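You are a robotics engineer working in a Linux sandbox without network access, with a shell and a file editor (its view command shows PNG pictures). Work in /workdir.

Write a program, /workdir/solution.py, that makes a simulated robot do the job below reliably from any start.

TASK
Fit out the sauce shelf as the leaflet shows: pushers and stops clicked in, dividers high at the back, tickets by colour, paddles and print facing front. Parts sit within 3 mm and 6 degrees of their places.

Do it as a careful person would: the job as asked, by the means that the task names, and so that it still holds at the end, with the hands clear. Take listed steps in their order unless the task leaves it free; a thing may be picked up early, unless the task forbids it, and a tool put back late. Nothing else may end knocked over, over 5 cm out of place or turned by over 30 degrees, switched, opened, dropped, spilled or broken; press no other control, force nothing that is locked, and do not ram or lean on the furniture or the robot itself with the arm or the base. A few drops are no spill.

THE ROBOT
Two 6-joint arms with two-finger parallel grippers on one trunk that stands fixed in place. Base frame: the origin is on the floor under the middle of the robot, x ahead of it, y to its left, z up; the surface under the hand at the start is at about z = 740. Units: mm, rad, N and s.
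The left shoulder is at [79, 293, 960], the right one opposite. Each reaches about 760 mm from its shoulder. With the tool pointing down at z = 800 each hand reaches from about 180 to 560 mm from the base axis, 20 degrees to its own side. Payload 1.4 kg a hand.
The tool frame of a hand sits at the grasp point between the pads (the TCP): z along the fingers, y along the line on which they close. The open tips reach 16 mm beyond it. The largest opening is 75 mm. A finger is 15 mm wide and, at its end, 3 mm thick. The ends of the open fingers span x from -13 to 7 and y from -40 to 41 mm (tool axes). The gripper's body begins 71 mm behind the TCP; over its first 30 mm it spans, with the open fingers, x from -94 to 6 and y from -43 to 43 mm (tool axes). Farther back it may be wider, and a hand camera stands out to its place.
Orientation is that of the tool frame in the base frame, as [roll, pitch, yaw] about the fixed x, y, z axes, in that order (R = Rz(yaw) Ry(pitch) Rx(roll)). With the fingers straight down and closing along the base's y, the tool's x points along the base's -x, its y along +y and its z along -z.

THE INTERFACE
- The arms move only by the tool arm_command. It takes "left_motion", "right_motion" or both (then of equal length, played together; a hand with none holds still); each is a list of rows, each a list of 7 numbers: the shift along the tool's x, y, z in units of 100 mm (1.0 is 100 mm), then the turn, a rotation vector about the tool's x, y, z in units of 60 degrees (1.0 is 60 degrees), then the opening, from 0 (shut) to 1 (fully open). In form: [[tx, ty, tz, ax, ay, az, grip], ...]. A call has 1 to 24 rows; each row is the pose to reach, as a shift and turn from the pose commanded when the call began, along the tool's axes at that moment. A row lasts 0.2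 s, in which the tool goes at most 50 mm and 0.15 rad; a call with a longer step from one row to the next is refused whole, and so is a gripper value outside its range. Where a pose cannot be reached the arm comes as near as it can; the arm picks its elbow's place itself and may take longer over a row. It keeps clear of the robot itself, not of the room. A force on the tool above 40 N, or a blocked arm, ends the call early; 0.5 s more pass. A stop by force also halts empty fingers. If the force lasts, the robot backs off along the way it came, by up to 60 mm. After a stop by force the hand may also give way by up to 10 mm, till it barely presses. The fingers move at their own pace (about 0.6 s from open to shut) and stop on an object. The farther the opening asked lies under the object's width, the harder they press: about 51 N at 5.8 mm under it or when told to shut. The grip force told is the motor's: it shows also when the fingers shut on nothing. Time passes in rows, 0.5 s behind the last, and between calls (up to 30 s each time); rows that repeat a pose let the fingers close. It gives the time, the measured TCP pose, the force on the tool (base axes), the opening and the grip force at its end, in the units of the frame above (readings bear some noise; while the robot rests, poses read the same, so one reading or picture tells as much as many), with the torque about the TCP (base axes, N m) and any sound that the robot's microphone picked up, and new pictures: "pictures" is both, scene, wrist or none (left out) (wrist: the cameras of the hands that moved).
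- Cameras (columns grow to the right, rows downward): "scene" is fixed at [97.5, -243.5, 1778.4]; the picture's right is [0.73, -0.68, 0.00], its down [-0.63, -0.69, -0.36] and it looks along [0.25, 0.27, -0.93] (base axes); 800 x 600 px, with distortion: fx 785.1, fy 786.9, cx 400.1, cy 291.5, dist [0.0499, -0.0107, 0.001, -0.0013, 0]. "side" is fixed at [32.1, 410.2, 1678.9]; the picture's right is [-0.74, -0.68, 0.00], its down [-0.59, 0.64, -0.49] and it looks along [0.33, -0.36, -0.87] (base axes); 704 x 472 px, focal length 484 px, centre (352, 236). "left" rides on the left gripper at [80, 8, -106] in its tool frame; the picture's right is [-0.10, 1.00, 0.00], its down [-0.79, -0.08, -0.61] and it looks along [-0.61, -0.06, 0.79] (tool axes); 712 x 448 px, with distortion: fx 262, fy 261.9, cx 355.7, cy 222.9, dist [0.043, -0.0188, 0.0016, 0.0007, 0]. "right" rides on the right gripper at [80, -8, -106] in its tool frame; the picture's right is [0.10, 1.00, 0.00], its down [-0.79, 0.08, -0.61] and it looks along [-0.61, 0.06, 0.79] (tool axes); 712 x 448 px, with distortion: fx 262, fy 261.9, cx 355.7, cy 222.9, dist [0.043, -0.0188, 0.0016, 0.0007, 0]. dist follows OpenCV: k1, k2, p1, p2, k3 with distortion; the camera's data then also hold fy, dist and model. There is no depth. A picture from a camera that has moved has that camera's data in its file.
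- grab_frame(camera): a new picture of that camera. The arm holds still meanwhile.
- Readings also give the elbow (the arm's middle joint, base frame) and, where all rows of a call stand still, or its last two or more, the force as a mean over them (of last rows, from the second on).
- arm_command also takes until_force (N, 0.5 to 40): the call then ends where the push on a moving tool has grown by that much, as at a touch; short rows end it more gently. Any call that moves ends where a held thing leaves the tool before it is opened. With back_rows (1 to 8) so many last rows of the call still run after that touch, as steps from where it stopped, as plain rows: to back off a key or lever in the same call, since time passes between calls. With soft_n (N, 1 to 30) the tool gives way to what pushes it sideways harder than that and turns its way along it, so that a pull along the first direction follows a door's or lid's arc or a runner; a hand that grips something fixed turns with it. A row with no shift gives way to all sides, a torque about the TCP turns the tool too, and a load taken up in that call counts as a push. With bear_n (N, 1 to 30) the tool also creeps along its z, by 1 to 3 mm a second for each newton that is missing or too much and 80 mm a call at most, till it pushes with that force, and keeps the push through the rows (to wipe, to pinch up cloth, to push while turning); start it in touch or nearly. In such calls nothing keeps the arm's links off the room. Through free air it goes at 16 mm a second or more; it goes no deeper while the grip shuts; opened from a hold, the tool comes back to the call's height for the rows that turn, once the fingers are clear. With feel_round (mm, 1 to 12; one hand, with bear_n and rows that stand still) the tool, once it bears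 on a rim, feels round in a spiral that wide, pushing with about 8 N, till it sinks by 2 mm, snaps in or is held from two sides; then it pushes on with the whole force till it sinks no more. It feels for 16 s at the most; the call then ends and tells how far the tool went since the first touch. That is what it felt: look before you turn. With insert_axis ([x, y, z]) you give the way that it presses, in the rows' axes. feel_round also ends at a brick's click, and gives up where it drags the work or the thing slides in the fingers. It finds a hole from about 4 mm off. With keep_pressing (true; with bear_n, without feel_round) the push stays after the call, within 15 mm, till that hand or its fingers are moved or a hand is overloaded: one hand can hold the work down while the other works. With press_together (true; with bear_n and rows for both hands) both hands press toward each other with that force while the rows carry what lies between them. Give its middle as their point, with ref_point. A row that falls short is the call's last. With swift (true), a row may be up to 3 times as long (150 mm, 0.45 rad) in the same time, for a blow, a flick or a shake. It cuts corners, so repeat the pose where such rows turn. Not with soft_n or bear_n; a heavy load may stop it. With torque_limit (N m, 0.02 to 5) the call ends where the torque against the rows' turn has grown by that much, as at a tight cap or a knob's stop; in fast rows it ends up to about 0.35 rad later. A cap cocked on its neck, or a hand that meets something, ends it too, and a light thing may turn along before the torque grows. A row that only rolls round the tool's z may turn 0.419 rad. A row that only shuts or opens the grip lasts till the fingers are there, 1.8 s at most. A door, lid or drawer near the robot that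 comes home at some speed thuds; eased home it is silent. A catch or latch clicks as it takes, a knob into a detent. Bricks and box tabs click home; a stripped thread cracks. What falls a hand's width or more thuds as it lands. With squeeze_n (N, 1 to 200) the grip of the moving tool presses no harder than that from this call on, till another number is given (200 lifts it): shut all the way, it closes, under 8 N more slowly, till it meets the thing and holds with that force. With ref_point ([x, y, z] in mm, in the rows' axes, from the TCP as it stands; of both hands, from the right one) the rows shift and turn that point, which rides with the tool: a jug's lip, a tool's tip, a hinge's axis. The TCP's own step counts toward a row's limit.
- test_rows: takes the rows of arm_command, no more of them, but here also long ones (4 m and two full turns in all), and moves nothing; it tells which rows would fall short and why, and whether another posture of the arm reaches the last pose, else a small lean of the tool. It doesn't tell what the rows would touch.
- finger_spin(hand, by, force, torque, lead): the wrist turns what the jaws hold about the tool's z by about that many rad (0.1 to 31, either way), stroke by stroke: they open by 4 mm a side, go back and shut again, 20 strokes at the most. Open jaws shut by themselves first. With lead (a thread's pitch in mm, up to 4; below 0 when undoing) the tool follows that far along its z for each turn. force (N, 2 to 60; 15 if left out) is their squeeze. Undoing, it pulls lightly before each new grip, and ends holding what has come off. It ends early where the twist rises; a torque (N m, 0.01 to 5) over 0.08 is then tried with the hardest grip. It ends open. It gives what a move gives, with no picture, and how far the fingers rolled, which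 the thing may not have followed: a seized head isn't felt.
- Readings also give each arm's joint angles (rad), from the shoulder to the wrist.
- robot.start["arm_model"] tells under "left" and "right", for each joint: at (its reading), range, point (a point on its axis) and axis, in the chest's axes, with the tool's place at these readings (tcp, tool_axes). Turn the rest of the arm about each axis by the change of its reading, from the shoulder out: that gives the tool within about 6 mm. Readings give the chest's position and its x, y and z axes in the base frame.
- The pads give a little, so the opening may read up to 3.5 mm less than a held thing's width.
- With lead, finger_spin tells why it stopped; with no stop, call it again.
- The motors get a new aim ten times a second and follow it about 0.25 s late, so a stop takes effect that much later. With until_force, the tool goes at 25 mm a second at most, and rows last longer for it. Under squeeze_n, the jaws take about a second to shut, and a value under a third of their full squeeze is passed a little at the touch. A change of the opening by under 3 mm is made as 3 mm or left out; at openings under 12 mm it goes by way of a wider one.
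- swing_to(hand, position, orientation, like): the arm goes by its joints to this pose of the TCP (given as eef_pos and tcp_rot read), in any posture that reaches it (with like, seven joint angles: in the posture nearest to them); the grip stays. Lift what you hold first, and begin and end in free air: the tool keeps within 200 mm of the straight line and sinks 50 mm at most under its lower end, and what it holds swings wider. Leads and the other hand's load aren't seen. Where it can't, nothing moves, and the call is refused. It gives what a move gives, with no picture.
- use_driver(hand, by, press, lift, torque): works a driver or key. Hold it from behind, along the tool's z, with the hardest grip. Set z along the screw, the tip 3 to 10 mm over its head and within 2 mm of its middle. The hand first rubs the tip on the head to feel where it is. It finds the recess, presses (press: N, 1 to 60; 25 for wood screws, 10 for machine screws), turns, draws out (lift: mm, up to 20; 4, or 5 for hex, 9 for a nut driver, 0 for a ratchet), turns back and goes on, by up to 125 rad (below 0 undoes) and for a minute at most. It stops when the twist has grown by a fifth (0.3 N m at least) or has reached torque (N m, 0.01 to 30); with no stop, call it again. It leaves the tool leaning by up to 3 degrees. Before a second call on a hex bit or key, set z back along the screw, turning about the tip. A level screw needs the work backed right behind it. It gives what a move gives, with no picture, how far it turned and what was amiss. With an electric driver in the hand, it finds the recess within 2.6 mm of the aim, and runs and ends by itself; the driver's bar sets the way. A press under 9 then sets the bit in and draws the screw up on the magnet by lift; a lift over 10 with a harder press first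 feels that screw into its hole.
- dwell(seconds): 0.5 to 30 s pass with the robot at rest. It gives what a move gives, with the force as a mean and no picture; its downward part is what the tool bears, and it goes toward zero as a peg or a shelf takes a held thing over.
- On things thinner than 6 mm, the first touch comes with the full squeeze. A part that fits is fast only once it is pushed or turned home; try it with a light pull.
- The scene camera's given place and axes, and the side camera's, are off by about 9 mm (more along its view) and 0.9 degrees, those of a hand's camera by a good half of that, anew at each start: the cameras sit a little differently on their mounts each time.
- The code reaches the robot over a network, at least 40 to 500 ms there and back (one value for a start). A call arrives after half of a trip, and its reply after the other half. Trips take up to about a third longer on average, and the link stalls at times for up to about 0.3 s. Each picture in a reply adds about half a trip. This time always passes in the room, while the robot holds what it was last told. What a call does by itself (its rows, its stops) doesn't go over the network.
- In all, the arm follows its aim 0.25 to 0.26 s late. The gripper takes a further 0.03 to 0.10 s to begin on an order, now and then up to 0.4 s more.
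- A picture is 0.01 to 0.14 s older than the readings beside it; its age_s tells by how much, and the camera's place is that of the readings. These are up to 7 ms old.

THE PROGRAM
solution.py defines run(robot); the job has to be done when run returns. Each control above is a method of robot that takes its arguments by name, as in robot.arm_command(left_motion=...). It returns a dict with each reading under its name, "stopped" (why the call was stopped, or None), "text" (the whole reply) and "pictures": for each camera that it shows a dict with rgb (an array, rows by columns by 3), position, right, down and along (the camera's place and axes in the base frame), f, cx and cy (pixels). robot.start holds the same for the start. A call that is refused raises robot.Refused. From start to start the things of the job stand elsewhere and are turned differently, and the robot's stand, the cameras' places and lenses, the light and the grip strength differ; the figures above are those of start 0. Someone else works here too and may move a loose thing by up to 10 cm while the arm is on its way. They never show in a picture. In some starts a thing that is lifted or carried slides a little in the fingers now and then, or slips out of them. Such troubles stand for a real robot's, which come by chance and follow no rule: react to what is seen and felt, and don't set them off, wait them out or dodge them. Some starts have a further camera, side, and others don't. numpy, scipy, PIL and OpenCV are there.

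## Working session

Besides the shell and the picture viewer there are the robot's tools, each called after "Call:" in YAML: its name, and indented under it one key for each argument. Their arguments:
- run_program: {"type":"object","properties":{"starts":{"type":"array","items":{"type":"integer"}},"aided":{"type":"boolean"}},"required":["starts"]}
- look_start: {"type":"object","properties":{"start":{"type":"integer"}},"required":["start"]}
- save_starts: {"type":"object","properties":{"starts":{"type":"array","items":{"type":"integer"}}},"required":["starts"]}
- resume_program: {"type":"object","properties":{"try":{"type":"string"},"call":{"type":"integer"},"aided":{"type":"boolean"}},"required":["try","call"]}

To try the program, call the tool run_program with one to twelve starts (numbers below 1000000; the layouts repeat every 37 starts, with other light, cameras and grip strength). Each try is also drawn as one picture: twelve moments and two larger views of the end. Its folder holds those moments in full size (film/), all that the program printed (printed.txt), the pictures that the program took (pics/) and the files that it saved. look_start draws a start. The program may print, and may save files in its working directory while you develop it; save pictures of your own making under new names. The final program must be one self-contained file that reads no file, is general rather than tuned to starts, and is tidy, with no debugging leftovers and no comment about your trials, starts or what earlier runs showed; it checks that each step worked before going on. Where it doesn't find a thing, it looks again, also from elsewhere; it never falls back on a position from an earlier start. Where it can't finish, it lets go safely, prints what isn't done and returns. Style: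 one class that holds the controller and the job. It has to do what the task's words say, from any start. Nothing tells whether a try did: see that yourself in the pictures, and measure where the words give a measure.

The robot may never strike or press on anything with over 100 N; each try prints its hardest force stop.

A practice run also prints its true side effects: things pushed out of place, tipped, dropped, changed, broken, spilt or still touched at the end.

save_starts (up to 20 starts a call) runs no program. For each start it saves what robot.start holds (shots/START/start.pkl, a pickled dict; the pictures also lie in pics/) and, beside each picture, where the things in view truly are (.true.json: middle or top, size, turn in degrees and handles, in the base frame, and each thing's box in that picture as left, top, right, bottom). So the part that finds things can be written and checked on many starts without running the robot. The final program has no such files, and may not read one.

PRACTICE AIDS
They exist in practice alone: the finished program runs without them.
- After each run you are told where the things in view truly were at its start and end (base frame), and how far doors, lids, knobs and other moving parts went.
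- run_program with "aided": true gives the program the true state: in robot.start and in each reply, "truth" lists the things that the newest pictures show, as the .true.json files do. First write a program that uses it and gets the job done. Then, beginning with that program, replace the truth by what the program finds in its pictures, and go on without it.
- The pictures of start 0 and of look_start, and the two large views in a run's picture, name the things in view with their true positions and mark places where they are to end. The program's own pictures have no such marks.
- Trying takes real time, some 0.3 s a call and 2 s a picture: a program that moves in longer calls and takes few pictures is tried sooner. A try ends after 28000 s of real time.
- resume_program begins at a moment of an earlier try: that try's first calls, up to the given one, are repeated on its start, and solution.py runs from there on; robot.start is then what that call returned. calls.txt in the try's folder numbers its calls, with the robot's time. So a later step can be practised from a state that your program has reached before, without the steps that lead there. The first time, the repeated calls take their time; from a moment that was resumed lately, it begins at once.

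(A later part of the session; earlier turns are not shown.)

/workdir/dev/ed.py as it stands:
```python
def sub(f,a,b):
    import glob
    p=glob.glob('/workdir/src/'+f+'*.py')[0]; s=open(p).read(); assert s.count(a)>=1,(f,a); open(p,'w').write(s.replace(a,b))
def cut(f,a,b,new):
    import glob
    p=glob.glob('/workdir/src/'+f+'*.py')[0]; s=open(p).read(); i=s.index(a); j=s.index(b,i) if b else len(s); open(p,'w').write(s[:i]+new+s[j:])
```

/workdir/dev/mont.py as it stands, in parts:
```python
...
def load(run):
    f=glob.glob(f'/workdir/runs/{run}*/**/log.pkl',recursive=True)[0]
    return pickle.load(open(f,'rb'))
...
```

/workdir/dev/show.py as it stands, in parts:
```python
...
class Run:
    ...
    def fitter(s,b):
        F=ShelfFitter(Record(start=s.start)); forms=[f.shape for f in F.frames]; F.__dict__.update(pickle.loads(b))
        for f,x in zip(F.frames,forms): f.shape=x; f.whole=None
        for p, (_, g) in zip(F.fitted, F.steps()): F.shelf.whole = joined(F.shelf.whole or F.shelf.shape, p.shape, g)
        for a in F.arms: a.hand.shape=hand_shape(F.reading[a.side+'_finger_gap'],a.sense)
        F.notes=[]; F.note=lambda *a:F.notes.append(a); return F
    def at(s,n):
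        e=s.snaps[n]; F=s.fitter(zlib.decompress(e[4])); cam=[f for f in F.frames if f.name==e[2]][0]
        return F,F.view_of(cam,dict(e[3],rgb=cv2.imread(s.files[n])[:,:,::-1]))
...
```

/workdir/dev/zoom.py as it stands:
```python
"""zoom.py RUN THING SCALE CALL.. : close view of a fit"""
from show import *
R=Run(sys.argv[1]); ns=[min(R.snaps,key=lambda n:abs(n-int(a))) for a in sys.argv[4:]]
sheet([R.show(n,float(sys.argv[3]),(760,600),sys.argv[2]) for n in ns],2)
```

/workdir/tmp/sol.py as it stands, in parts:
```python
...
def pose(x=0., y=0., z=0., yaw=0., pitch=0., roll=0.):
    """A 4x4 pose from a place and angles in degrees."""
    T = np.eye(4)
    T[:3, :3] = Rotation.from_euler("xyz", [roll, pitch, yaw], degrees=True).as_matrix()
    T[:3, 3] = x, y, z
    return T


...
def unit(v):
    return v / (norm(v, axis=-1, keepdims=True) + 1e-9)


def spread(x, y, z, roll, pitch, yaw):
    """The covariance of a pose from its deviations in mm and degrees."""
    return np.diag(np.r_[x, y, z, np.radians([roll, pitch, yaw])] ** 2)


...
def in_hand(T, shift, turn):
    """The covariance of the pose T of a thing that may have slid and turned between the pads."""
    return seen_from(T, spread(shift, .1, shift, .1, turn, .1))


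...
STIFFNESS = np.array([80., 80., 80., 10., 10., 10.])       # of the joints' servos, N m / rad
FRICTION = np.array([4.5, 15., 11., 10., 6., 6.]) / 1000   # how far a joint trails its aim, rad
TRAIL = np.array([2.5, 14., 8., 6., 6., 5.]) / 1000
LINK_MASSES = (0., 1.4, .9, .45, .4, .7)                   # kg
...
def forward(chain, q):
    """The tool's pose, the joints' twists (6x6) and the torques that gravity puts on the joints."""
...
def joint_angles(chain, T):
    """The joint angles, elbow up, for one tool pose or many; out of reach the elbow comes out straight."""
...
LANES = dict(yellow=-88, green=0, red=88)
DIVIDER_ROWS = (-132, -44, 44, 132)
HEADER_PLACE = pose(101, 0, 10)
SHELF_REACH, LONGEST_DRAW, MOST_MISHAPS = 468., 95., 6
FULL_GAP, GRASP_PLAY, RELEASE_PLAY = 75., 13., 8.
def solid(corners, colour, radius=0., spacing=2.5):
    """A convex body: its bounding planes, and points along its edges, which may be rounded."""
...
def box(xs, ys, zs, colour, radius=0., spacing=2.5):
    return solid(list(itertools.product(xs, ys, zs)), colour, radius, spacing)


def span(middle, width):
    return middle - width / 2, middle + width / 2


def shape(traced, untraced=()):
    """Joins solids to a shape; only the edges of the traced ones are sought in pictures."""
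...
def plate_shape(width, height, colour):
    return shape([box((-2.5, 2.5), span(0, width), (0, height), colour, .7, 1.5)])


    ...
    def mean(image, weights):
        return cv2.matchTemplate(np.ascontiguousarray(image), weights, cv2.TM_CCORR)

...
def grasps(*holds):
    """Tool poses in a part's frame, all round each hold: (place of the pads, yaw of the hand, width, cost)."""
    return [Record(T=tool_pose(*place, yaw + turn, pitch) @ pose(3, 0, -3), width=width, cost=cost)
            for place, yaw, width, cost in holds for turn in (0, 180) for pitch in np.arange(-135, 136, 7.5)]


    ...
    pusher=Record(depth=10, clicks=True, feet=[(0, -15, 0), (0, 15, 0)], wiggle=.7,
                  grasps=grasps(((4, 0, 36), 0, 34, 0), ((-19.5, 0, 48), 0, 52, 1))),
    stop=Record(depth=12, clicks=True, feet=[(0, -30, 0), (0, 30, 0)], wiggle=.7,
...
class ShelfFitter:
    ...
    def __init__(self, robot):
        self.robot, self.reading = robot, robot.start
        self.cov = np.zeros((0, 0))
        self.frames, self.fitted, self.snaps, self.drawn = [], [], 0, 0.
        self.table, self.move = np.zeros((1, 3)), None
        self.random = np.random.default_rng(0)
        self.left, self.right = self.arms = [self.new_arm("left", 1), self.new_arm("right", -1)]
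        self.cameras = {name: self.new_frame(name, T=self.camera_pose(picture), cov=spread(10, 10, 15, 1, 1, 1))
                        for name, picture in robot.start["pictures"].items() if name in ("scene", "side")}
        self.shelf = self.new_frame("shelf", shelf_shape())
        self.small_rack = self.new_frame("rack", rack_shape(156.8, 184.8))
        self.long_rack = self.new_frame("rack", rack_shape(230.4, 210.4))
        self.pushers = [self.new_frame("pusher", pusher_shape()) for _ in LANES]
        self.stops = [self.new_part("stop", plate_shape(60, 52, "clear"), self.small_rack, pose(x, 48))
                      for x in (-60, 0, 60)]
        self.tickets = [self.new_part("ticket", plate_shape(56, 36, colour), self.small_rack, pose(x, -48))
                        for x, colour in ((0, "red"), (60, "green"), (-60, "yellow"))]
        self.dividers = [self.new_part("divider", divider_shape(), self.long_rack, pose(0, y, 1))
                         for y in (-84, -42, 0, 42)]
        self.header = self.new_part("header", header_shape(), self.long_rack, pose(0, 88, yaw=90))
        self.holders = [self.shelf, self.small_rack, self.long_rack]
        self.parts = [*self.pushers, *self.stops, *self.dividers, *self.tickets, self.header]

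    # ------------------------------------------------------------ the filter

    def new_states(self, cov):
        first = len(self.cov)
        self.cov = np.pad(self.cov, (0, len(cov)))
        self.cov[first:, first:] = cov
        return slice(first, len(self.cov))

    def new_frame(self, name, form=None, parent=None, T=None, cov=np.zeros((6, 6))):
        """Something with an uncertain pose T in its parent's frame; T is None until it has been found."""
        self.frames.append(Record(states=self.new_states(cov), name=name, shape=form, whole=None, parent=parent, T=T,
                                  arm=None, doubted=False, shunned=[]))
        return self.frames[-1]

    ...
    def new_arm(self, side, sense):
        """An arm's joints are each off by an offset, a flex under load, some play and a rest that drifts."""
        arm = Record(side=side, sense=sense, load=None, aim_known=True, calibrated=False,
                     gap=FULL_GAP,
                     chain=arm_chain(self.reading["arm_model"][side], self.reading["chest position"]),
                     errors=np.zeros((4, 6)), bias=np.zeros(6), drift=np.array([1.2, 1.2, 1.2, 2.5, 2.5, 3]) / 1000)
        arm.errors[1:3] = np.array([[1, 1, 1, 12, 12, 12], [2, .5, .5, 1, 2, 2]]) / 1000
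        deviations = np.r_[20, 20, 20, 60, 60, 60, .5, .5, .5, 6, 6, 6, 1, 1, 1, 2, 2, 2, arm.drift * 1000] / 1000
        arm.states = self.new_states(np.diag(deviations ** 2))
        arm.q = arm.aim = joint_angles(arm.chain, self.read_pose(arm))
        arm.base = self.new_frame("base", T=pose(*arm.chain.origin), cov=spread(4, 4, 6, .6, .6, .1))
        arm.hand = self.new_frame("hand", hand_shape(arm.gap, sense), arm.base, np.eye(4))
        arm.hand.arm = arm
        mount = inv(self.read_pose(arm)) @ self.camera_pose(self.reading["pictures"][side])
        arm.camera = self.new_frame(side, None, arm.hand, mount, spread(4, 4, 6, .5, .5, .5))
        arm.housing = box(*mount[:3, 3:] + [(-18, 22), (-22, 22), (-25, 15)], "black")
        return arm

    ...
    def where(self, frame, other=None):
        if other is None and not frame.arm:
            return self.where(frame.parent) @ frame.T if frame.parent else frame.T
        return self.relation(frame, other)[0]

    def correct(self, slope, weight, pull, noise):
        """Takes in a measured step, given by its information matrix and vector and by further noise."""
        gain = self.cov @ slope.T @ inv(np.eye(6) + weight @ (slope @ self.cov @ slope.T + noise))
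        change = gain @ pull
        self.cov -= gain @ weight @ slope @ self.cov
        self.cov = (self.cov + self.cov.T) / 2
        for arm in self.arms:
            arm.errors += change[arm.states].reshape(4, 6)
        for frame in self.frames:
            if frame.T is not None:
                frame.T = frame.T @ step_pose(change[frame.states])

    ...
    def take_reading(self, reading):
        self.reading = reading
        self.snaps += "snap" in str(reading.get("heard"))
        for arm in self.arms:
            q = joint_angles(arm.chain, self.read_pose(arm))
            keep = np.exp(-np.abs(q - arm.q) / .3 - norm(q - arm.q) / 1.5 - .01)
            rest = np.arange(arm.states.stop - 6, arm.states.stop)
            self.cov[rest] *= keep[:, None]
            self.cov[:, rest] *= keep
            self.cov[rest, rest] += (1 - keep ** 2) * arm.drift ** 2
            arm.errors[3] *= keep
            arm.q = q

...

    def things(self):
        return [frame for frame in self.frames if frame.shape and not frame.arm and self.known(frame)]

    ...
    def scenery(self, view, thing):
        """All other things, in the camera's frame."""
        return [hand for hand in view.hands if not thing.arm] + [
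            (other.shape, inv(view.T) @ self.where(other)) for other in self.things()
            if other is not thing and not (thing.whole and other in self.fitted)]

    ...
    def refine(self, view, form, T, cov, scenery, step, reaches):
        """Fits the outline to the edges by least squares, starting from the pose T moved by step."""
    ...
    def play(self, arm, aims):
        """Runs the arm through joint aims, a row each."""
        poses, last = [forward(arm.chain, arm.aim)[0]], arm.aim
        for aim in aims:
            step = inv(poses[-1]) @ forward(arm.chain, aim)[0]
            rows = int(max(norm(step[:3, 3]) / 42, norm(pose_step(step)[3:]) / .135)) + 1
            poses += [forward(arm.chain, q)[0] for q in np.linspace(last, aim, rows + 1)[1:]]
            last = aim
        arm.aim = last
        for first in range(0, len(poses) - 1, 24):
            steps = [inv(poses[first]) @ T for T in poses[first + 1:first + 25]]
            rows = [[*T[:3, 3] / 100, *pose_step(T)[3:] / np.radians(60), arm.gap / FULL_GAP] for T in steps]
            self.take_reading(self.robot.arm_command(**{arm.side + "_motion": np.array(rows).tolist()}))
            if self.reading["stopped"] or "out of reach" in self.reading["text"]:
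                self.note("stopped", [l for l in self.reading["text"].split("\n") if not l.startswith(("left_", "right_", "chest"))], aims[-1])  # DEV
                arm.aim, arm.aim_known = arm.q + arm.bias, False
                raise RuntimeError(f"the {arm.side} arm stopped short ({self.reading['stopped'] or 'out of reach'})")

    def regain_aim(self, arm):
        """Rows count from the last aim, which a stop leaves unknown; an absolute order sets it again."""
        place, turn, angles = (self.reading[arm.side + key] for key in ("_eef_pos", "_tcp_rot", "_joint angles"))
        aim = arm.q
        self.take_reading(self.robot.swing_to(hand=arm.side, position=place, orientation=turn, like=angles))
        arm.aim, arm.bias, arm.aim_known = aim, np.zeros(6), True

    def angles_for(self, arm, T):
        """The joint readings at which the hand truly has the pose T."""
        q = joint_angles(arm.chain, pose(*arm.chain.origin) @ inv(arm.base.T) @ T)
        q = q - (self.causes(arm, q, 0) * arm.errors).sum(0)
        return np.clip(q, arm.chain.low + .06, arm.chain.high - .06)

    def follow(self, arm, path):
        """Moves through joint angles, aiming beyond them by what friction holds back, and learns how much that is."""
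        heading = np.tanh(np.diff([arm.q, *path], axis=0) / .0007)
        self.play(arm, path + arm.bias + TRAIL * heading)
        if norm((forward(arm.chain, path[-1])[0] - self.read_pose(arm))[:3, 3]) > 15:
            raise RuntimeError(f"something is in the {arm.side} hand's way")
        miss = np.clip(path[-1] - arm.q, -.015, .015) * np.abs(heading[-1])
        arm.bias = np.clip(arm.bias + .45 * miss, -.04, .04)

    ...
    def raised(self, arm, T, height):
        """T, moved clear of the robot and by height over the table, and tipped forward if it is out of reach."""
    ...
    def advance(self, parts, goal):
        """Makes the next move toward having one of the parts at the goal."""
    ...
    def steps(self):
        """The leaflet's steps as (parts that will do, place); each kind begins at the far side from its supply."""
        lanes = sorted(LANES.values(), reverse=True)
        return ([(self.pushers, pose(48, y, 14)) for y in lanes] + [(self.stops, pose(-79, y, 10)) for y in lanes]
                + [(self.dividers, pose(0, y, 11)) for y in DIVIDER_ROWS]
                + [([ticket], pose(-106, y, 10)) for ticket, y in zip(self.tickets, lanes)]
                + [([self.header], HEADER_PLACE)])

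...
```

```bash
cd /workdir && export OMP_NUM_THREADS=1 && cat > tmp/w3.py <<'E'
import sys; sys.path[:0]=['/workdir/dev','/workdir/tmp']
from show import *
import collections
def plate(w,h,col,ch,r):
    return shape([solid([(x*(2.5-d),y*(w/2-d),z) for z,d in ((0,ch),(ch,0),(h,0)) for x in(-1,1) for y in(-1,1)],col,r,1.5)]) if ch else plate_shape(w,h,col)
D=collections.defaultdict(list)
for name in sys.argv[1:]:
    R=Run(name); seen=set()
    for n in list(R.snaps):
        fits=[e for e in R.log if e[0]=='fit' and e[1]==n and e[2].startswith(('ticket','stop')) and e[2] not in seen]
        if not fits: continue
        F,v=R.at(n); e=fits[0]
        t=[f for f in F.frames if f.name==e[2][:-1]][int(e[2][-1])]
        if not t.parent.arm: continue
        seen.add(e[2]); col=t.shape.solids[0].finish[0]; w,h=(56,36) if t.name=='ticket' else (60,52)
        T=F.where(t,v.camera); ray=unit(-inv(T)[:3,3]); o=[]
        for ch,r in ((0,0),(1,.5),(1.5,.5),(1.5,1),(2,.5)):
            f=F.refine(v,plate(w,h,col,ch,r),T,in_hand(t.T,5,1.5)+spread(.1,.3,.1,.3,.1,.3),F.scenery(v,t),np.zeros(6),(6,4,3,2.5))
            o+=[f.step[:3]@ray,f.step[0]*-ray[2]+f.step[2]*ray[0]]
        print(name,n,e[2],np.array(o)); D[t.name].append(o)
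for k,x in D.items(): print(k,np.mean(x,0),'\n',np.std(x,0))
E
python -W ignore tmp/w3.py 026_start8 026_start11 026_start2
```

```text
026_start8 196 stop0 [-0.51  0.44 -0.21  0.05 -0.14 -0.29 -0.82 -0.3  -0.1  -0.65]
026_start8 225 stop1 [-0.49  0.31 -0.16 -0.08 -0.19 -0.43 -0.82 -0.45 -0.17 -0.79]
026_start8 256 stop2 [ 0.14  0.9   0.49  0.52  0.58  0.18 -0.1   0.16  0.64 -0.17]
026_start8 447 ticket0 [ 0.32  0.79  0.72  0.38  0.8   0.03  0.07  0.02  0.85 -0.33]
026_start8 480 ticket1 [ 0.88 -1.98  0.31 -2.49  2.03  1.33  1.35  1.33  2.12  1.  ]
026_start8 525 ticket2 [ 0.51  0.67  0.88  0.27  0.93 -0.09  0.23 -0.11  0.97 -0.4 ]
026_start11 232 stop0 [-0.55  0.32 -0.17 -0.06 -0.14 -0.39 -0.8  -0.41 -0.08 -0.73]
026_start11 269 stop1 [-0.23  1.43 -0.01  1.04 -0.04  0.7  -0.63  0.69 -0.08  0.36]
026_start11 307 stop2 [-0.41  0.57 -0.33  0.25 -0.44 -0.02 -0.96 -0.04 -0.58 -0.29]
026_start11 505 ticket0 [ 0.84  0.7   0.95  0.42  0.83  0.17  0.22  0.14  0.62 -0.12]
026_start11 556 ticket1 [1.68 1.95 1.81 1.71 1.81 1.5  1.26 1.47 1.56 1.26]
026_start11 593 ticket2 [0.85 1.6  1.09 1.26 1.06 0.95 0.38 0.93 1.03 0.65]
026_start2 192 stop0 [-1.66 -0.32 -3.64 -1.46 -3.87 -1.64 -4.44 -1.92 -2.7  -0.84]
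stop [-0.53  0.52 -0.58  0.04 -0.61 -0.27 -1.22 -0.32 -0.44 -0.44] 
 [0.51 0.5  1.28 0.71 1.36 0.67 1.34 0.75 0.98 0.4 ]
ticket [0.85 0.62 0.96 0.26 1.24 0.65 0.59 0.63 1.19 0.34] 
 [0.43 1.26 0.45 1.33 0.49 0.64 0.52 0.64 0.5  0.66]
```

```bash
cd /workdir && cat > solution.py <<'E'
def run(robot):
    r=robot.start
    def p(r): print(r['t'],r['left_eef_pos'],r['left_tcp_rot'],r['left_contact_force'],r['stopped'],[l for l in r["text"].split("\n") if not l.startswith(("left_", "right_", "chest"))])
    p(r)
    for k in range(2):
        r=robot.swing_to(hand='left',position=r['left_eef_pos'],orientation=r['left_tcp_rot'],like=r['left_joint angles']); p(r)
    p(robot.dwell(seconds=1))
E
sed -n 205,210p runs/026_start2/calls.txt | cut -c1-200; dev/lg 026_start4 | cut -c1-260 | head -30
```

```text
205 344.2 s arm_command
206 346.0 s arm_command
207 347.9 s arm_command
208 348.9 s arm_command
209 350.3 s arm_command
210 353.1 s arm_command
[0] MARK 0
[46] move pusher2 right cost 8.57 [-23.71 0. 48.55] [ 0.61 0. -0.79] to [48. 88. 14.] [1. 0. 0.] True
[54] grasp pusher [ 0.84 0.27 0.52 0.05 -0.16 0.09]
[59] held pusher [ 1.56 0.1 0.46 0.04 -0.28 0.01] 51.00
[68] above [ 0.67 -0.13 7.97 0.72 -0.12 8.03]
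[69] wiggle 4 [ 0.78 -0.89 3.35 0.84 -0.88 3.36] [0. 0. 0. 0.] [-1.4, -2.3, 2.2] None
[70] wiggle 14 [-0.34 0.13 2.85 -0.51 0.12 2.48] [-0. 0. -0. 0.] [1.0, 1.0, 12.1] None
[71] wiggle 22 [ 0.34 -1.69 1.8 0.14 -1.7 1.46] [-0. 0. -0. 0.] [3.0, 2.2, 20.6] snap
[76] sits pusher2 [ 0.46 -0.02 -0.41 -0.07 -0.01 0.08]
[76] MARK 1
[86] slide -0.36 5.40 [-0.36 -0.1 -0.01 -0. 0. 0.05] [ 0.58 -2.14 -0.56]
[89] slide -1.67 6.68 [-1.68 -0.26 -0.01 0. 0. 0.19] [-0.27 -2.24 1.5 ]
[92] slide -3.28 7.93 [-3.29 -0.22 -0.03 0. 0. 0.26] [-0.79 -1.93 2.91]
[95] slide -4.70 9.20 [-4.7 0. -0.04 0. 0.01 0.42] [-1.07 -1.33 3.72]
[98] slide -7.08 10.35 [-7.07 0.21 -0.04 0.01 0.01 0.48] [-1.44 -0.52 4.69]
[101] slide -12.94 11.09 [-12.89 1.58 -0.04 0.01 0.01 0.61] [-1.55 1.01 5.28]
[104] slide -15.91 12.17 [-15.85 1.88 -0.03 0.01 0. 0.57] [-1.71 1.67 5.43]
[107] slide -21.61 12.93 [-21.52 2.78 -0.03 0.02 0. 0.7 ] [-1.71 2.7 5.55]
[110] slide -30.79 13.27 [-30.67 3.72 -0.03 0.02 -0.01 0.8 ] [-1.63 3.85 5.55]
[113] slide -41.67 13.40 [-41.55 3.94 -0.02 0.02 -0.01 0.98] [-1.47 4.48 5.37]
[115] move pusher1 right cost 21.14 [ 6.12 -0. 32.33] [-0.97 0. 0.26] to [ 435.62 -406.61 762. ] [0. 0. 1.] False
[124] grasp pusher [ 0.23 0.87 2.48 -0.07 0.34 -0.01]
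[130] held pusher [-0.06 -0.09 0.38 0. 0.36 0.19] 33.00
[141] MARK 1
[141] move pusher1 right cost 16.43 [ 4. 0. 40.24] [-0.71 0. -0.71] to [ 421.67 -430.76 740. ] [-0.5 -0.87 0. ] False
[154] grasp pusher [ 0.24 2.1 -2. 0.12 -0.1 -0.4 ]
[162] held pusher [-0.05 0.11 -0.5 0.02 0.46 0.03] 33.00
[173] MARK 1
[173] move pusher1 right cost 8.12 [-23.17 0. 50.12] [ 0.26 0. -0.97] to [48. 0. 14.] [1. 0. 0.] True
[182] grasp pusher [-0.03 0.2 0.31 0.05 -0.37 0.29]
```

Call:
resume_program:
  try: "026_start2"
  call: 208

```text
start 2: the program ran to its end; ended at 353 s after 3 calls; force stops 0; side effects: lanes stop is still touched; picture: runs/027_start2/film.png
truly, at the start (base frame, mm): lane divider middle [450.0, 331.0, 775.0], turned -90.0 degrees; lane divider middle [450.0, 373.0, 775.0], turned -90.0 degrees; lane divider middle [450.0, 415.0, 775.0], turned -90.0 degrees; lane divider middle [450.0, 457.0, 775.0], turned -90.0 degrees; marinara ticket middle [515.0, -233.0, 758.0], turned -90.0 degrees; pesto ticket middle [575.0, -233.0, 758.0], turned -90.0 degrees; alfredo ticket middle [455.0, -233.0, 758.0], turned -90.0 degrees; header sign middle [450.0, 503.0, 800.0], turned 0.0 degrees; pusher middle [288.0, -72.0, 769.0], turned -71.0 degrees; front stop middle [455.0, -137.0, 766.0], turned -90.0 degrees; pusher middle [298.0, -174.0, 769.0], turned -70.0 degrees; front stop middle [515.0, -137.0, 766.0], turned -90.0 degrees; pusher middle [379.0, -219.0, 769.0], turned -63.0 degrees; front stop middle [575.0, -137.0, 766.0], turned -90.0 degrees; sauce shelf middle [460.0, 110.0, 752.0], turned -90.0 degrees; punch carrier middle [495.0, -635.0, 751.0], turned -90.0 degrees
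truly, at the end (base frame, mm): lane divider middle [450.0, 331.0, 775.0], turned -90.0 degrees; lane divider middle [450.0, 373.0, 775.0], turned -90.0 degrees; lane divider middle [450.0, 415.0, 775.0], turned -90.0 degrees; lane divider middle [450.0, 457.0, 775.0], turned -90.0 degrees; marinara ticket middle [515.0, -233.0, 758.0], turned -90.0 degrees; pesto ticket middle [575.0, -233.0, 758.0], turned -90.0 degrees; alfredo ticket middle [455.0, -233.0, 758.0], turned -90.0 degrees; header sign middle [450.0, 503.0, 800.0], turned 0.0 degrees; pusher middle [505.0, 198.0, 783.0], turned -90.0 degrees; front stop middle [381.0, 198.0, 776.0], turned -90.0 degrees; pusher middle [505.0, 22.0, 783.0], turned -90.0 degrees; front stop middle [515.0, -137.0, 766.0], turned -90.0 degrees; pusher middle [505.0, 110.0, 783.0], turned -91.0 degrees; front stop middle [575.0, -137.0, 766.0], turned -90.0 degrees; sauce shelf middle [459.0, 110.0, 752.0], turned -90.0 degrees; punch carrier middle [495.0, -635.0, 751.0], turned -90.0 degrees
348.9 [378.9, 204.2, 781.8] [3.061, 0.682, 3.049] [1.5, -2.7, 12.4] None ['t: 348.9', "left hand out of reach, approached as far as the arm can: row 1 (row 1: the arm would meet the robot's body; short by 17.0 mm and 0.052 rad)", "left joints allow a turn about the tool's z of: [2.443, -1.92]", 'heard: snap']
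349.9 [382.4, 202.7, 783.5] [3.07, 0.698, 3.058] [-3.2, -0.2, 3.0] None ['t: 349.9']
350.9 [382.3, 202.5, 783.6] [3.07, 0.7, 3.058] [-1.6, 0.8, 2.2] None ['t: 350.9']
352.7 [382.3, 202.3, 783.6] [3.07, 0.7, 3.056] [-1.0, 0.4, 1.0] None ['t: 352.7']
```

```bash
cd /workdir && X=nothing dev/lg 026_start8 345 385 | cut -c1-200; dev/lg 026_start4 182 300| cut -c1-260
```

```text
[348] fit rack1 OK sh 1.00 n 90 blur 1.2 chi 7 [ 0.05 1.39 -0.45 0.14 0.02 0.18]
[348] fit shelf0 OK sh 0.83 n 385 blur 0.5 chi 7 [ 1.12 0.15 0.66 -0.13 0.03 0.12]
[348] fit divider1 OK sh 1.00 n 74 blur 0.8 chi 2 [-0.82 -0.01 0.65 0.15 0.82 0.23]
[348] held divider [-1.07 0.03 1.36 0.13 0.91 0.19] 4.20
[353] fit rack0 OK sh 1.00 n 44 blur 2.0 chi 2 [ 0.45 -0.21 0.34 -0.03 0.12 0.01]
[353] fit rack1 OK sh 1.00 n 30 blur 1.4 chi 1 [-0.18 0.33 0.68 0.04 0.01 0.01]
[353] fit shelf0 OK sh 0.91 n 736 blur 0.5 chi 1 [-0.21 -0.13 -0.02 0.02 -0.03 0.04]
[353] fit divider1 OK sh 1.00 n 74 blur 0.6 chi 0 [-0.07 0.01 0.19 0.06 0.04 0.04]
[354] settle [-0.02 1.09 -3.84] [ 0.75 7.53 -2.85 2.13 0.96 -2.03] [ 3.5 -4.81 -5.87 1.93 -1.18 0.74]
[355] settle [ 0.3 -0.62 -1.46] [-1.28 -0.27 3.67 -5.58 -2.32 -1.15] [ 3.04 -4.93 -4.22 -0.55 -2.09 0.22]
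[356] above [-0.63 1.54 7.67 -0.63 1.43 7.26]
[357] wiggle 7 [-0.91 0.75 2.02 -0.94 1.53 -1. ] [0. 0. 0. 0.] [-5.5, 8.0, 1.9] None
[358] wiggle 8 [-0.14 1.33 1.66 -0.15 1.46 -0.26] [ 0. -0. 0. -0.] [-0.5, 0.3, 4.1] None
[363] fit rack0 OK sh 1.00 n 51 blur 1.7 chi 5 [ 0.98 1.11 -1.64 0.15 0.13 0.1 ]
[363] fit rack1 OK sh 1.00 n 34 blur 1.0 chi 0 [-0.16 0.09 0.12 0. 0.02 0.01]
[363] fit shelf0 OK sh 0.94 n 729 blur 1.1 chi 0 [ 0.03 0.06 0.06 -0.01 0.05 -0.02]
[363] fit divider1 OK sh 0.89 n 134 blur 2.8 chi 1 [-0.03 0.47 -0.98 0.5 0.19 0.03]
[363] sits divider1 [-0.03 0.43 -0.97 0.5 0.19 0.03]
[363] MARK 8
[363] move divider2 left cost 5.09 [ 6.33 0. 52.12] [ 0.26 0. -0.97] to [ 0. 44. 11.] [1. 0. 0.] True
[364] MISHAP something is in the left hand's way
[370] MARK 8
[370] move divider2 left cost 5.09 [ 6.33 0. 52.12] [ 0.26 0. -0.97] to [ 0. 44. 11.] [1. 0. 0.] True
[374] fit rack1 OK sh 1.00 n 105 blur 1.6 chi 1 [ 1.11 -0.18 0.09 -0.01 -0.15 -0.06]
[374] fit shelf0 OK sh 0.88 n 418 blur 0.6 chi 5 [ 0.43 -0.08 -0.79 0.18 -0.01 0.16]
[374] fit divider2 OK sh 0.99 n 93 blur 1.8 chi 2 [-0.13 0.01 -0.08 0.12 1.18 -0.18]
[376] settle [ 0.42 0.97 -0.89] [ 2.26 3.3 -3.53 2. 2.02 3.92] [ 5.24 0.46 -6.19 2.51 1.63 2.94]
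[378] fit rack1 OK sh 1.00 n 100 blur 1.0 chi 1 [ 0.68 0.08 0.07 -0.02 -0.09 0.05]
[378] fit shelf0 OK sh 0.87 n 279 blur 0.5 chi 3 [ 0.8 0.2 0.3 -0.07 -0.02 0.1 ]
[378] fit divider2 OK sh 0.78 n 93 blur 0.4 chi 1 [-0.06 0.24 0.01 0.11 -0.22 0.02]
[378] grasp divider [ 1.36 1.38 -0.55 0.03 -0.24 0.07]
[383] fit rack1 OK sh 1.00 n 110 blur 1.0 chi 1 [-0.08 0.1 -0.45 -0.01 0.04 0.02]
[383] fit shelf0 OK sh 0.89 n 419 blur 0.4 chi 1 [ 0.37 -0.06 -0.07 0.04 -0. 0.11]
[383] fit divider2 OK sh 1.00 n 67 blur 0.8 chi 2 [-0.69 0.1 0.51 0.25 0.64 0.17]
[383] held divider [1.11 0.12 0.24 0.22 0.38 0.14] 4.20
[182] grasp pusher [-0.03 0.2 0.31 0.05 -0.37 0.29]
[187] held pusher [-0.09 0.29 1.93 0.02 -0.21 0.26] 51.00
[196] above [-1.31 0. 9.19 -1.43 -0. 9.11]
[197] wiggle 4 [ 0.18 -1. 9.22 0.11 -1. 9.11] [0. 0. 0. 0.] [-5.8, -2.6, 3.8] None
[198] wiggle 4 [ 1.69 -1.81 3.49 1.74 -1.81 3.36] [-0.02 0.1 -0.01 0.1 ] [-7.2, -2.7, 0.2] None
[199] wiggle 14 [ 1.7 -2.04 -0.24 1.65 -2.05 -0.44] [-0. 0. -0. 0.] [-1.1, 0.5, 10.6] snap
[204] sits pusher1 [ 0.51 -0.13 -0.94 -0.18 0.24 0.45]
[204] MARK 2
[204] move pusher0 right cost 15.56 [ 8.21 -0. 35.45] [-0.79 0. -0.61] to [ 425. -373.35 740. ] [0. 1. 0.] False
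[213] grasp pusher [-0.82 0.52 -1.47 -0.01 -0.14 -0.41]
[218] held pusher [-1.13 0.08 -1.89 0.13 -0.08 -0.08] 33.00
[220] stopped ['t: 302.4', "right joints allow a turn about the tool's z of: [0.175, -4.014]", 'stopped in row 16 (right hand): the held thing left the tool; the commanded pose is now the measured one
[220] MISHAP the right arm stopped short (stopped in row 16 (right hand): the held thing left the tool; the commanded pose is now the measured one)
[227] MARK 2
[242] MISHAP no hand can bring a pusher to its place
[248] MARK 2
[248] MISHAP no hand can bring a pusher to its place
[254] MARK 2
[254] MISHAP no hand can bring a pusher to its place
[260] MARK 2
[260] MISHAP no hand can bring a pusher to its place
[266] MARK 2
[266] MISHAP no hand can bring a pusher to its place
```

```bash
cd /workdir && export OMP_NUM_THREADS=1 && cat > tmp/w4.py <<'E'
import sys; sys.path[:0]=['/workdir/dev','/workdir/tmp']
from show import *
R=Run('026_start8'); F=R.fitter([m for m in R.marks if m[0]==363][0][2]); a=F.left
here=F.where(a.hand); print(here, a.q, a.aim, a.bias)
for h in (105,144):
    U=F.raised(a,here,h); print(U, F.angles_for(a,U), a.chain.low,a.chain.high)
F=R.fitter([m for m in R.marks if m[0]==370][0][2]); a=F.left; print(F.where(a.hand), a.q)
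E
python tmp/w4.py; sed -n 360,372p runs/026_start8/calls.txt; grep -h "left the tool" runs/026_start4/log.txt | head -1
```

```text
[[  -0.86   -0.01    0.51  411.02]
 [  -0.01    1.     -0.   -123.49]
 [  -0.51   -0.     -0.86  839.89]
 [   0.      0.      0.      1.  ]] [-0.95  1.08  0.5   1.22 -0.42 -0.98] [-0.95  1.07  0.47  1.23 -0.43 -0.98] [ 0.   -0.   -0.01  0.   -0.   -0.  ]
[[  -0.86   -0.01    0.51  411.02]
 [  -0.01    1.     -0.   -123.49]
 [  -0.51   -0.     -0.86  860.84]
 [   0.      0.      0.      1.  ]] [-0.95  1.09  0.41  1.3  -0.42 -0.98] [-3.02 -1.54  0.1  -1.3  -1.54 -2.06] [2.58 2.06 2.81 1.78 1.54 2.06]
[[  -0.84   -0.01    0.55  411.02]
 [  -0.01    1.     -0.   -123.49]
 [  -0.55   -0.     -0.84  899.73]
 [   0.      0.      0.      1.  ]] [-0.96  1.05  0.33  1.38 -0.47 -0.97] [-3.02 -1.54  0.1  -1.3  -1.54 -2.06] [2.58 2.06 2.81 1.78 1.54 2.06]
[[  -0.83   -0.01    0.56  416.01]
 [  -0.03    1.     -0.02 -123.18]
 [  -0.56   -0.03   -0.83  926.94]
 [   0.      0.      0.      1.  ]] [-0.95  1.07  0.2   1.46 -0.46 -0.97]
360 573.0 s arm_command
361 574.8 s arm_command
362 576.1 s dwell
363 576.4 s grab_frame
364 578.3 s arm_command
365 579.7 s arm_command
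366 580.9 s arm_command
367 582.1 s arm_command
368 583.5 s arm_command
369 585.1 s arm_command
370 586.3 s arm_command
371 591.0 s arm_command
372 592.4 s arm_command
[220] stopped ['t: 302.4', "right joints allow a turn about the tool's z of: [0.175, -4.014]", 'stopped in row 16 (right hand): the held thing left the tool; the commanded pose is now the measured one'] [0.07 0.55 1.53 1.26 0.9  1.74]
```

```bash
cd /workdir && cat > solution.py <<'E'
def run(robot):
    print([l for l in robot.start["text"].split("\n") if not l.startswith(("right_", "chest"))])
    print([l for l in robot.dwell(seconds=1)["text"].split("\n") if not l.startswith(("right_", "chest"))])
    robot.grab_frame(camera='left'); robot.grab_frame(camera='scene')
E
cat >> tmp/w4.py <<'E'
F=R.fitter([m for m in R.marks if m[0]==363][0][2]); a=F.left
class Stop(Exception): pass
def play(arm,aims): print(aims, forward(arm.chain,aims[-1])[0], forward(arm.chain,aims[-1]-arm.bias)[0][:3,3]); raise Stop
F.play=play
try: F.advance(*F.steps()[8])
except Stop: pass
E
python tmp/w4.py | tail -9
```

```text
 [   0.      0.      0.      1.  ]] [-0.95  1.09  0.41  1.3  -0.42 -0.98] [-3.02 -1.54  0.1  -1.3  -1.54 -2.06] [2.58 2.06 2.81 1.78 1.54 2.06]
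[[  -0.84   -0.01    0.55  411.02]
 [  -0.01    1.     -0.   -123.49]
 [  -0.55   -0.     -0.84  899.73]
 [   0.      0.      0.      1.  ]] [-0.96  1.05  0.33  1.38 -0.47 -0.97] [-3.02 -1.54  0.1  -1.3  -1.54 -2.06] [2.58 2.06 2.81 1.78 1.54 2.06]
[[  -0.83   -0.01    0.56  416.01]
 [  -0.03    1.     -0.02 -123.18]
 [  -0.56   -0.03   -0.83  926.94]
 [   0.      0.      0.      1.  ]] [-0.95  1.07  0.2   1.46 -0.46 -0.97]Traceback (most recent call last):
  File "/workdir/tmp/w4.py", line 12, in <module>
    try: F.advance(*F.steps()[8])
         ~~~~~~~~~^^^^^^^^^^^^^^^
  File "/workdir/tmp/sol.py", line 1237, in advance
    self.note("move", self.label(move.part), move.arm.side, "cost", float(move.cost), move.grasp.T[:3, 3], move.grasp.T[:3, 2], "to", move.T[:3, 3], move.T[:3, 0], move.final)  # DEV
                      ^^^^^^^^^^
AttributeError: 'ShelfFitter' object has no attribute 'label'
```

Call:
resume_program:
  try: "026_start8"
  call: 364

```text
start 8: the program ran to its end; ended at 581 s after 3 calls; force stops 0; side effects: none; picture: runs/028_start8/film.png
truly, at the start (base frame, mm): lane divider middle [400.0, 131.0, 775.0], turned -90.0 degrees; lane divider middle [400.0, 173.0, 775.0], turned -90.0 degrees; lane divider middle [400.0, 215.0, 775.0], turned -90.0 degrees; lane divider middle [400.0, 257.0, 775.0], turned -90.0 degrees; marinara ticket middle [465.0, -433.0, 758.0], turned -90.0 degrees; pesto ticket middle [525.0, -433.0, 758.0], turned -90.0 degrees; alfredo ticket middle [405.0, -433.0, 758.0], turned -90.0 degrees; header sign middle [400.0, 303.0, 800.0], turned 0.0 degrees; pusher middle [242.0, -247.0, 769.0], turned -69.0 degrees; front stop middle [405.0, -337.0, 766.0], turned -90.0 degrees;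 pusher middle [271.0, -371.0, 769.0], turned -101.0 degrees; front stop middle [465.0, -337.0, 766.0], turned -90.0 degrees; pusher middle [347.0, -456.0, 769.0], turned -76.0 degrees; front stop middle [525.0, -337.0, 766.0], turned -90.0 degrees; sauce shelf middle [410.0, -90.0, 752.0], turned -90.0 degrees; sauce shelf leaflet middle [678.0, -25.0, 873.0], turned -94.0 degrees
truly, at the end (base frame, mm): lane divider middle [410.0, -222.0, 785.0], turned -90.0 degrees; lane divider middle [410.0, -134.0, 785.0], turned -90.0 degrees; lane divider middle [400.0, 215.0, 775.0], turned -90.0 degrees; lane divider middle [400.0, 257.0, 775.0], turned -90.0 degrees; marinara ticket middle [465.0, -433.0, 758.0], turned -90.0 degrees; pesto ticket middle [525.0, -433.0, 758.0], turned -90.0 degrees; alfredo ticket middle [405.0, -433.0, 758.0], turned -90.0 degrees; header sign middle [400.0, 303.0, 800.0], turned 0.0 degrees; pusher middle [455.0, -178.0, 783.0], turned -90.0 degrees; front stop middle [331.0, -2.0, 776.0], turned -90.0 degrees; pusher middle [455.0, -90.0, 783.0], turned -90.0 degrees; front stop middle [331.0, -90.0, 776.0], turned -90.0 degrees; pusher middle [455.0, -2.0, 783.0], turned -90.0 degrees; front stop middle [331.0, -178.0, 776.0], turned -90.0 degrees; sauce shelf middle [410.0, -90.0, 752.0], turned -90.0 degrees; sauce shelf leaflet middle [678.0, -25.0, 873.0], turned -94.0 degrees
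truly, parts that move: brown pizza box inner wall turns from 90 (shut) to 0 (open) degrees: 0 at the start, 0 to 0 on the way, 0 at the end
['t: 578.3', 'left_eef_pos: [421.2, -138.3, 921.7]', 'left_tcp_rot: [-3.019, 0.6, -2.985]', 'left_contact_force: [-4.5, 7.8, -1.4]', 'left_ft_torque: [-0.11, 0.01, -0.01]', 'left_finger_gap: 18.1', 'left_gripper_force: 0.1', 'left_joint angles: [0.956, 1.04, 0.0, 0.545, 1.147, 2.037, 0.976]', 'left_elbow: [202.9, 97.9, 1094.0]', "left joints allow a turn about the tool's z of: [0.175, -1.047]"]
['t: 580.1', 'left_eef_pos: [421.3, -138.3, 922.0]', 'left_tcp_rot: [-3.019, 0.6, -2.985]', 'left_contact_force: [-2.2, 4.4, -0.2]', 'left_mean force: [-1.99, 4.32, -1.04]', 'left_ft_torque: [-0.07, -0.03, -0.04]', 'left_finger_gap: 18.1', 'left_gripper_force: 0.1', 'left_joint angles: [0.956, 1.038, 0.0, 0.545, 1.147, 2.037, 0.976]', 'left_elbow: [202.9, 97.9, 1094.0]']
```

```bash
cd /workdir && export OMP_NUM_THREADS=1 && sed -i "s/F.notes=\[\]; F.note=/F.label=lambda t:t.name; F.notes=[]; F.note=/" dev/show.py && cat >> tmp/w4.py <<'E'
np.set_printoptions(precision=3); print(joint_angles(a.chain,pose(421.2,-138.3,921.7,*np.degrees([-2.985,.6,-3.019]))))
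E
python tmp/w4.py | tail -9
```

```text
 [  -0.56   -0.03   -0.83  926.94]
 [   0.      0.      0.      1.  ]] [-0.95  1.07  0.2   1.46 -0.46 -0.97]
[[-0.95  1.05  0.44  1.27 -0.45 -0.97]
 [-0.96  1.04  0.39  1.32 -0.46 -0.97]
 [-0.96  1.04  0.32  1.38 -0.48 -0.97]] [[  -0.81   -0.08    0.58  419.76]
 [  -0.11    0.99   -0.02 -136.77]
 [  -0.57   -0.08   -0.82  918.08]
 [   0.      0.      0.      1.  ]] [ 417.31 -136.75  913.33]
[-0.955  1.042  0.299  1.389 -0.465 -0.975]
```

```bash
cd /workdir && export OMP_NUM_THREADS=1 && cat > tmp/ed1.py <<'E'
import sys; sys.path.insert(0,'dev')
from ed import *
# shapes
sub('b','''    return shape([box((-2.5, 2.5), span(0, width), (0, height), colour, .7, 1.5)])''',
'''    return shape([solid([(x, y, z) for z, bevel in ((0, 3), (1.5, 0), (height, 0))
                         for x in span(0, 5 - bevel) for y in span(0, width - bevel)], colour, .8, 1.5)])''')
sub('b','''grasps=grasps(((4, 0, 36), 0, 34, 0), ((-19.5, 0, 48), 0, 52, 1))),''',
'''grasps=grasps(((4, 0, 36), 0, 34, 0), ((-19.5, 0, 48), 0, 52, 1),
                                ((-5, 12, 33), 90, 34, 6), ((-5, -12, 33), 90, 34, 6))),''')
sub('a','''TRAIL = np.array([2.5, 14., 8., 6., 6., 5.]) / 1000''','''TRAIL = np.array([2.5, 14., 8., 6., 6., 5.]) / 1000       # how far behind its aim it comes to rest, rad''')
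sub('a','# how far a joint trails its aim, rad','# how far from its aim a joint can stick, rad')
# motion
sub('c','load=None, aim_known=True, calibrated=False,\n                     gap=FULL_GAP,','load=None, calibrated=False, gap=FULL_GAP,')
sub('c','arm=None, doubted=False, shunned=[]))','arm=None, doubted=False, clicked=False, shunned=[]))')
sub('c','''        self.snaps += "snap" in str(reading.get("heard"))
        for arm in self.arms:
''','''        for arm in self.arms:
            if arm.load and "snap" in str(reading.get("heard")):
                arm.load.clicked = True
''')
sub('c','''        self.frames, self.fitted, self.snaps, self.drawn = [], [], 0, 0.''','''        self.frames, self.drawn, self.inspected = [], 0., False''')
sub('c','''*self.tickets, self.header]
''','''*self.tickets, self.header]
        lanes = LANES["red"], LANES["green"], LANES["yellow"]
        self.steps = [Record(parts=parts, goal=goal, fitted=None) for parts, goal in (
            *((self.pushers, pose(48, y, 14)) for y in lanes),
            *((self.stops, pose(-79, y, 10)) for y in lanes),
            *((self.dividers, pose(0, y, 11)) for y in DIVIDER_ROWS),
            *(([ticket], pose(-106, y, 10)) for ticket, y in zip(self.tickets, lanes)),
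            ([self.header], pose(101, 0, 10)))]
''')
sub('b','HEADER_PLACE = pose(101, 0, 10)\n','')
sub('c','''    def things(self):''','''    def fitted(self):
        return [step.fitted for step in self.steps if step.fitted]

    def things(self):''')
sub('d','other in self.fitted)','other in self.fitted())')
sub('e','''                arm.aim, arm.aim_known = arm.q + arm.bias, False
                raise RuntimeError(f"the {arm.side} arm stopped short ({self.reading['stopped'] or 'out of reach'})")
''','''                reason = self.reading["stopped"] or "out of reach"
                self.regain_aim(arm)
                raise RuntimeError(f"the {arm.side} arm stopped short ({reason})")
''')
sub('e','''        aim = arm.q
        self.take_reading(self.robot.swing_to(hand=arm.side, position=place, orientation=turn, like=angles))
        arm.aim, arm.bias, arm.aim_known = aim, np.zeros(6), True
''','''        arm.aim, arm.bias = arm.q, np.zeros(6)
        self.take_reading(self.robot.swing_to(hand=arm.side, position=place, orientation=turn, like=angles))
''')
sub('e','[:3, 3]) > 15:','[:3, 3]) > 24:')
E
python tmp/ed1.py; grep -n "Record" src/*.py | grep -n " in \|==" | head; python - <<'E'
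from types import SimpleNamespace as R
import numpy as np
a=R(states=slice(0,6),T=np.eye(4)); b=R(states=slice(6,12),T=np.eye(4)); print(a in [b], a in [b,a])
E
```

```text
11:src/c_filter.py:28:        self.steps = [Record(parts=parts, goal=goal, fitted=None) for parts, goal in (
False True
```

```bash
cd /workdir && export OMP_NUM_THREADS=1 && python dev/zoom.py 026_start8 divider 2.5 348 363 374 378; grep -n "header" runs/026_start8/log.txt | cut -c1-130
```

```text
530:[544] move header0 left cost 7.65 [  0.     4.24 108.  ] [-0.   -0.71 -0.71] to [101.   0.  10.] [1. 0. 0.] True
533:[550]   fit header0 BAD sh 0.68 n 156 blur 2.5 chi 1 [ 0.33 -0.01  0.05  0.65 -0.2  -0.21]
534:[550]   fit header0 OK  sh 0.74 n 147 blur 11.2 chi 3 [ 0.84  4.08 -0.97  1.39 -0.55 -0.26]
538:[554]   fit header0 OK  sh 0.77 n 142 blur 0.6 chi 9 [0.04 0.96 0.07 1.14 0.1  0.11]
539:[554] grasp header [ 0.37 -0.37  0.86  0.55  0.05  0.08]
542:[559]   fit header0 OK  sh 0.90 n 93 blur 2.3 chi 6 [ 0.23 -0.72  1.42 -1.28 -0.09 -0.01]
543:[559] held header [ 0.21 -0.51  2.33 -0.45 -0.09 -0.01] 9.30
546:[564]   fit header0 OK  sh 0.96 n 87 blur 1.4 chi 1 [-0.04 -0.25  0.38 -0.31  0.07  0.04]
557:[577]   fit header0 OK  sh 0.87 n 144 blur 4.0 chi 1 [ 0.25 -0.03  1.01  0.18  0.19 -0.18]
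558:[577] sits header0 [ 0.22 -0.03  0.99  0.18  0.19 -0.17]
```

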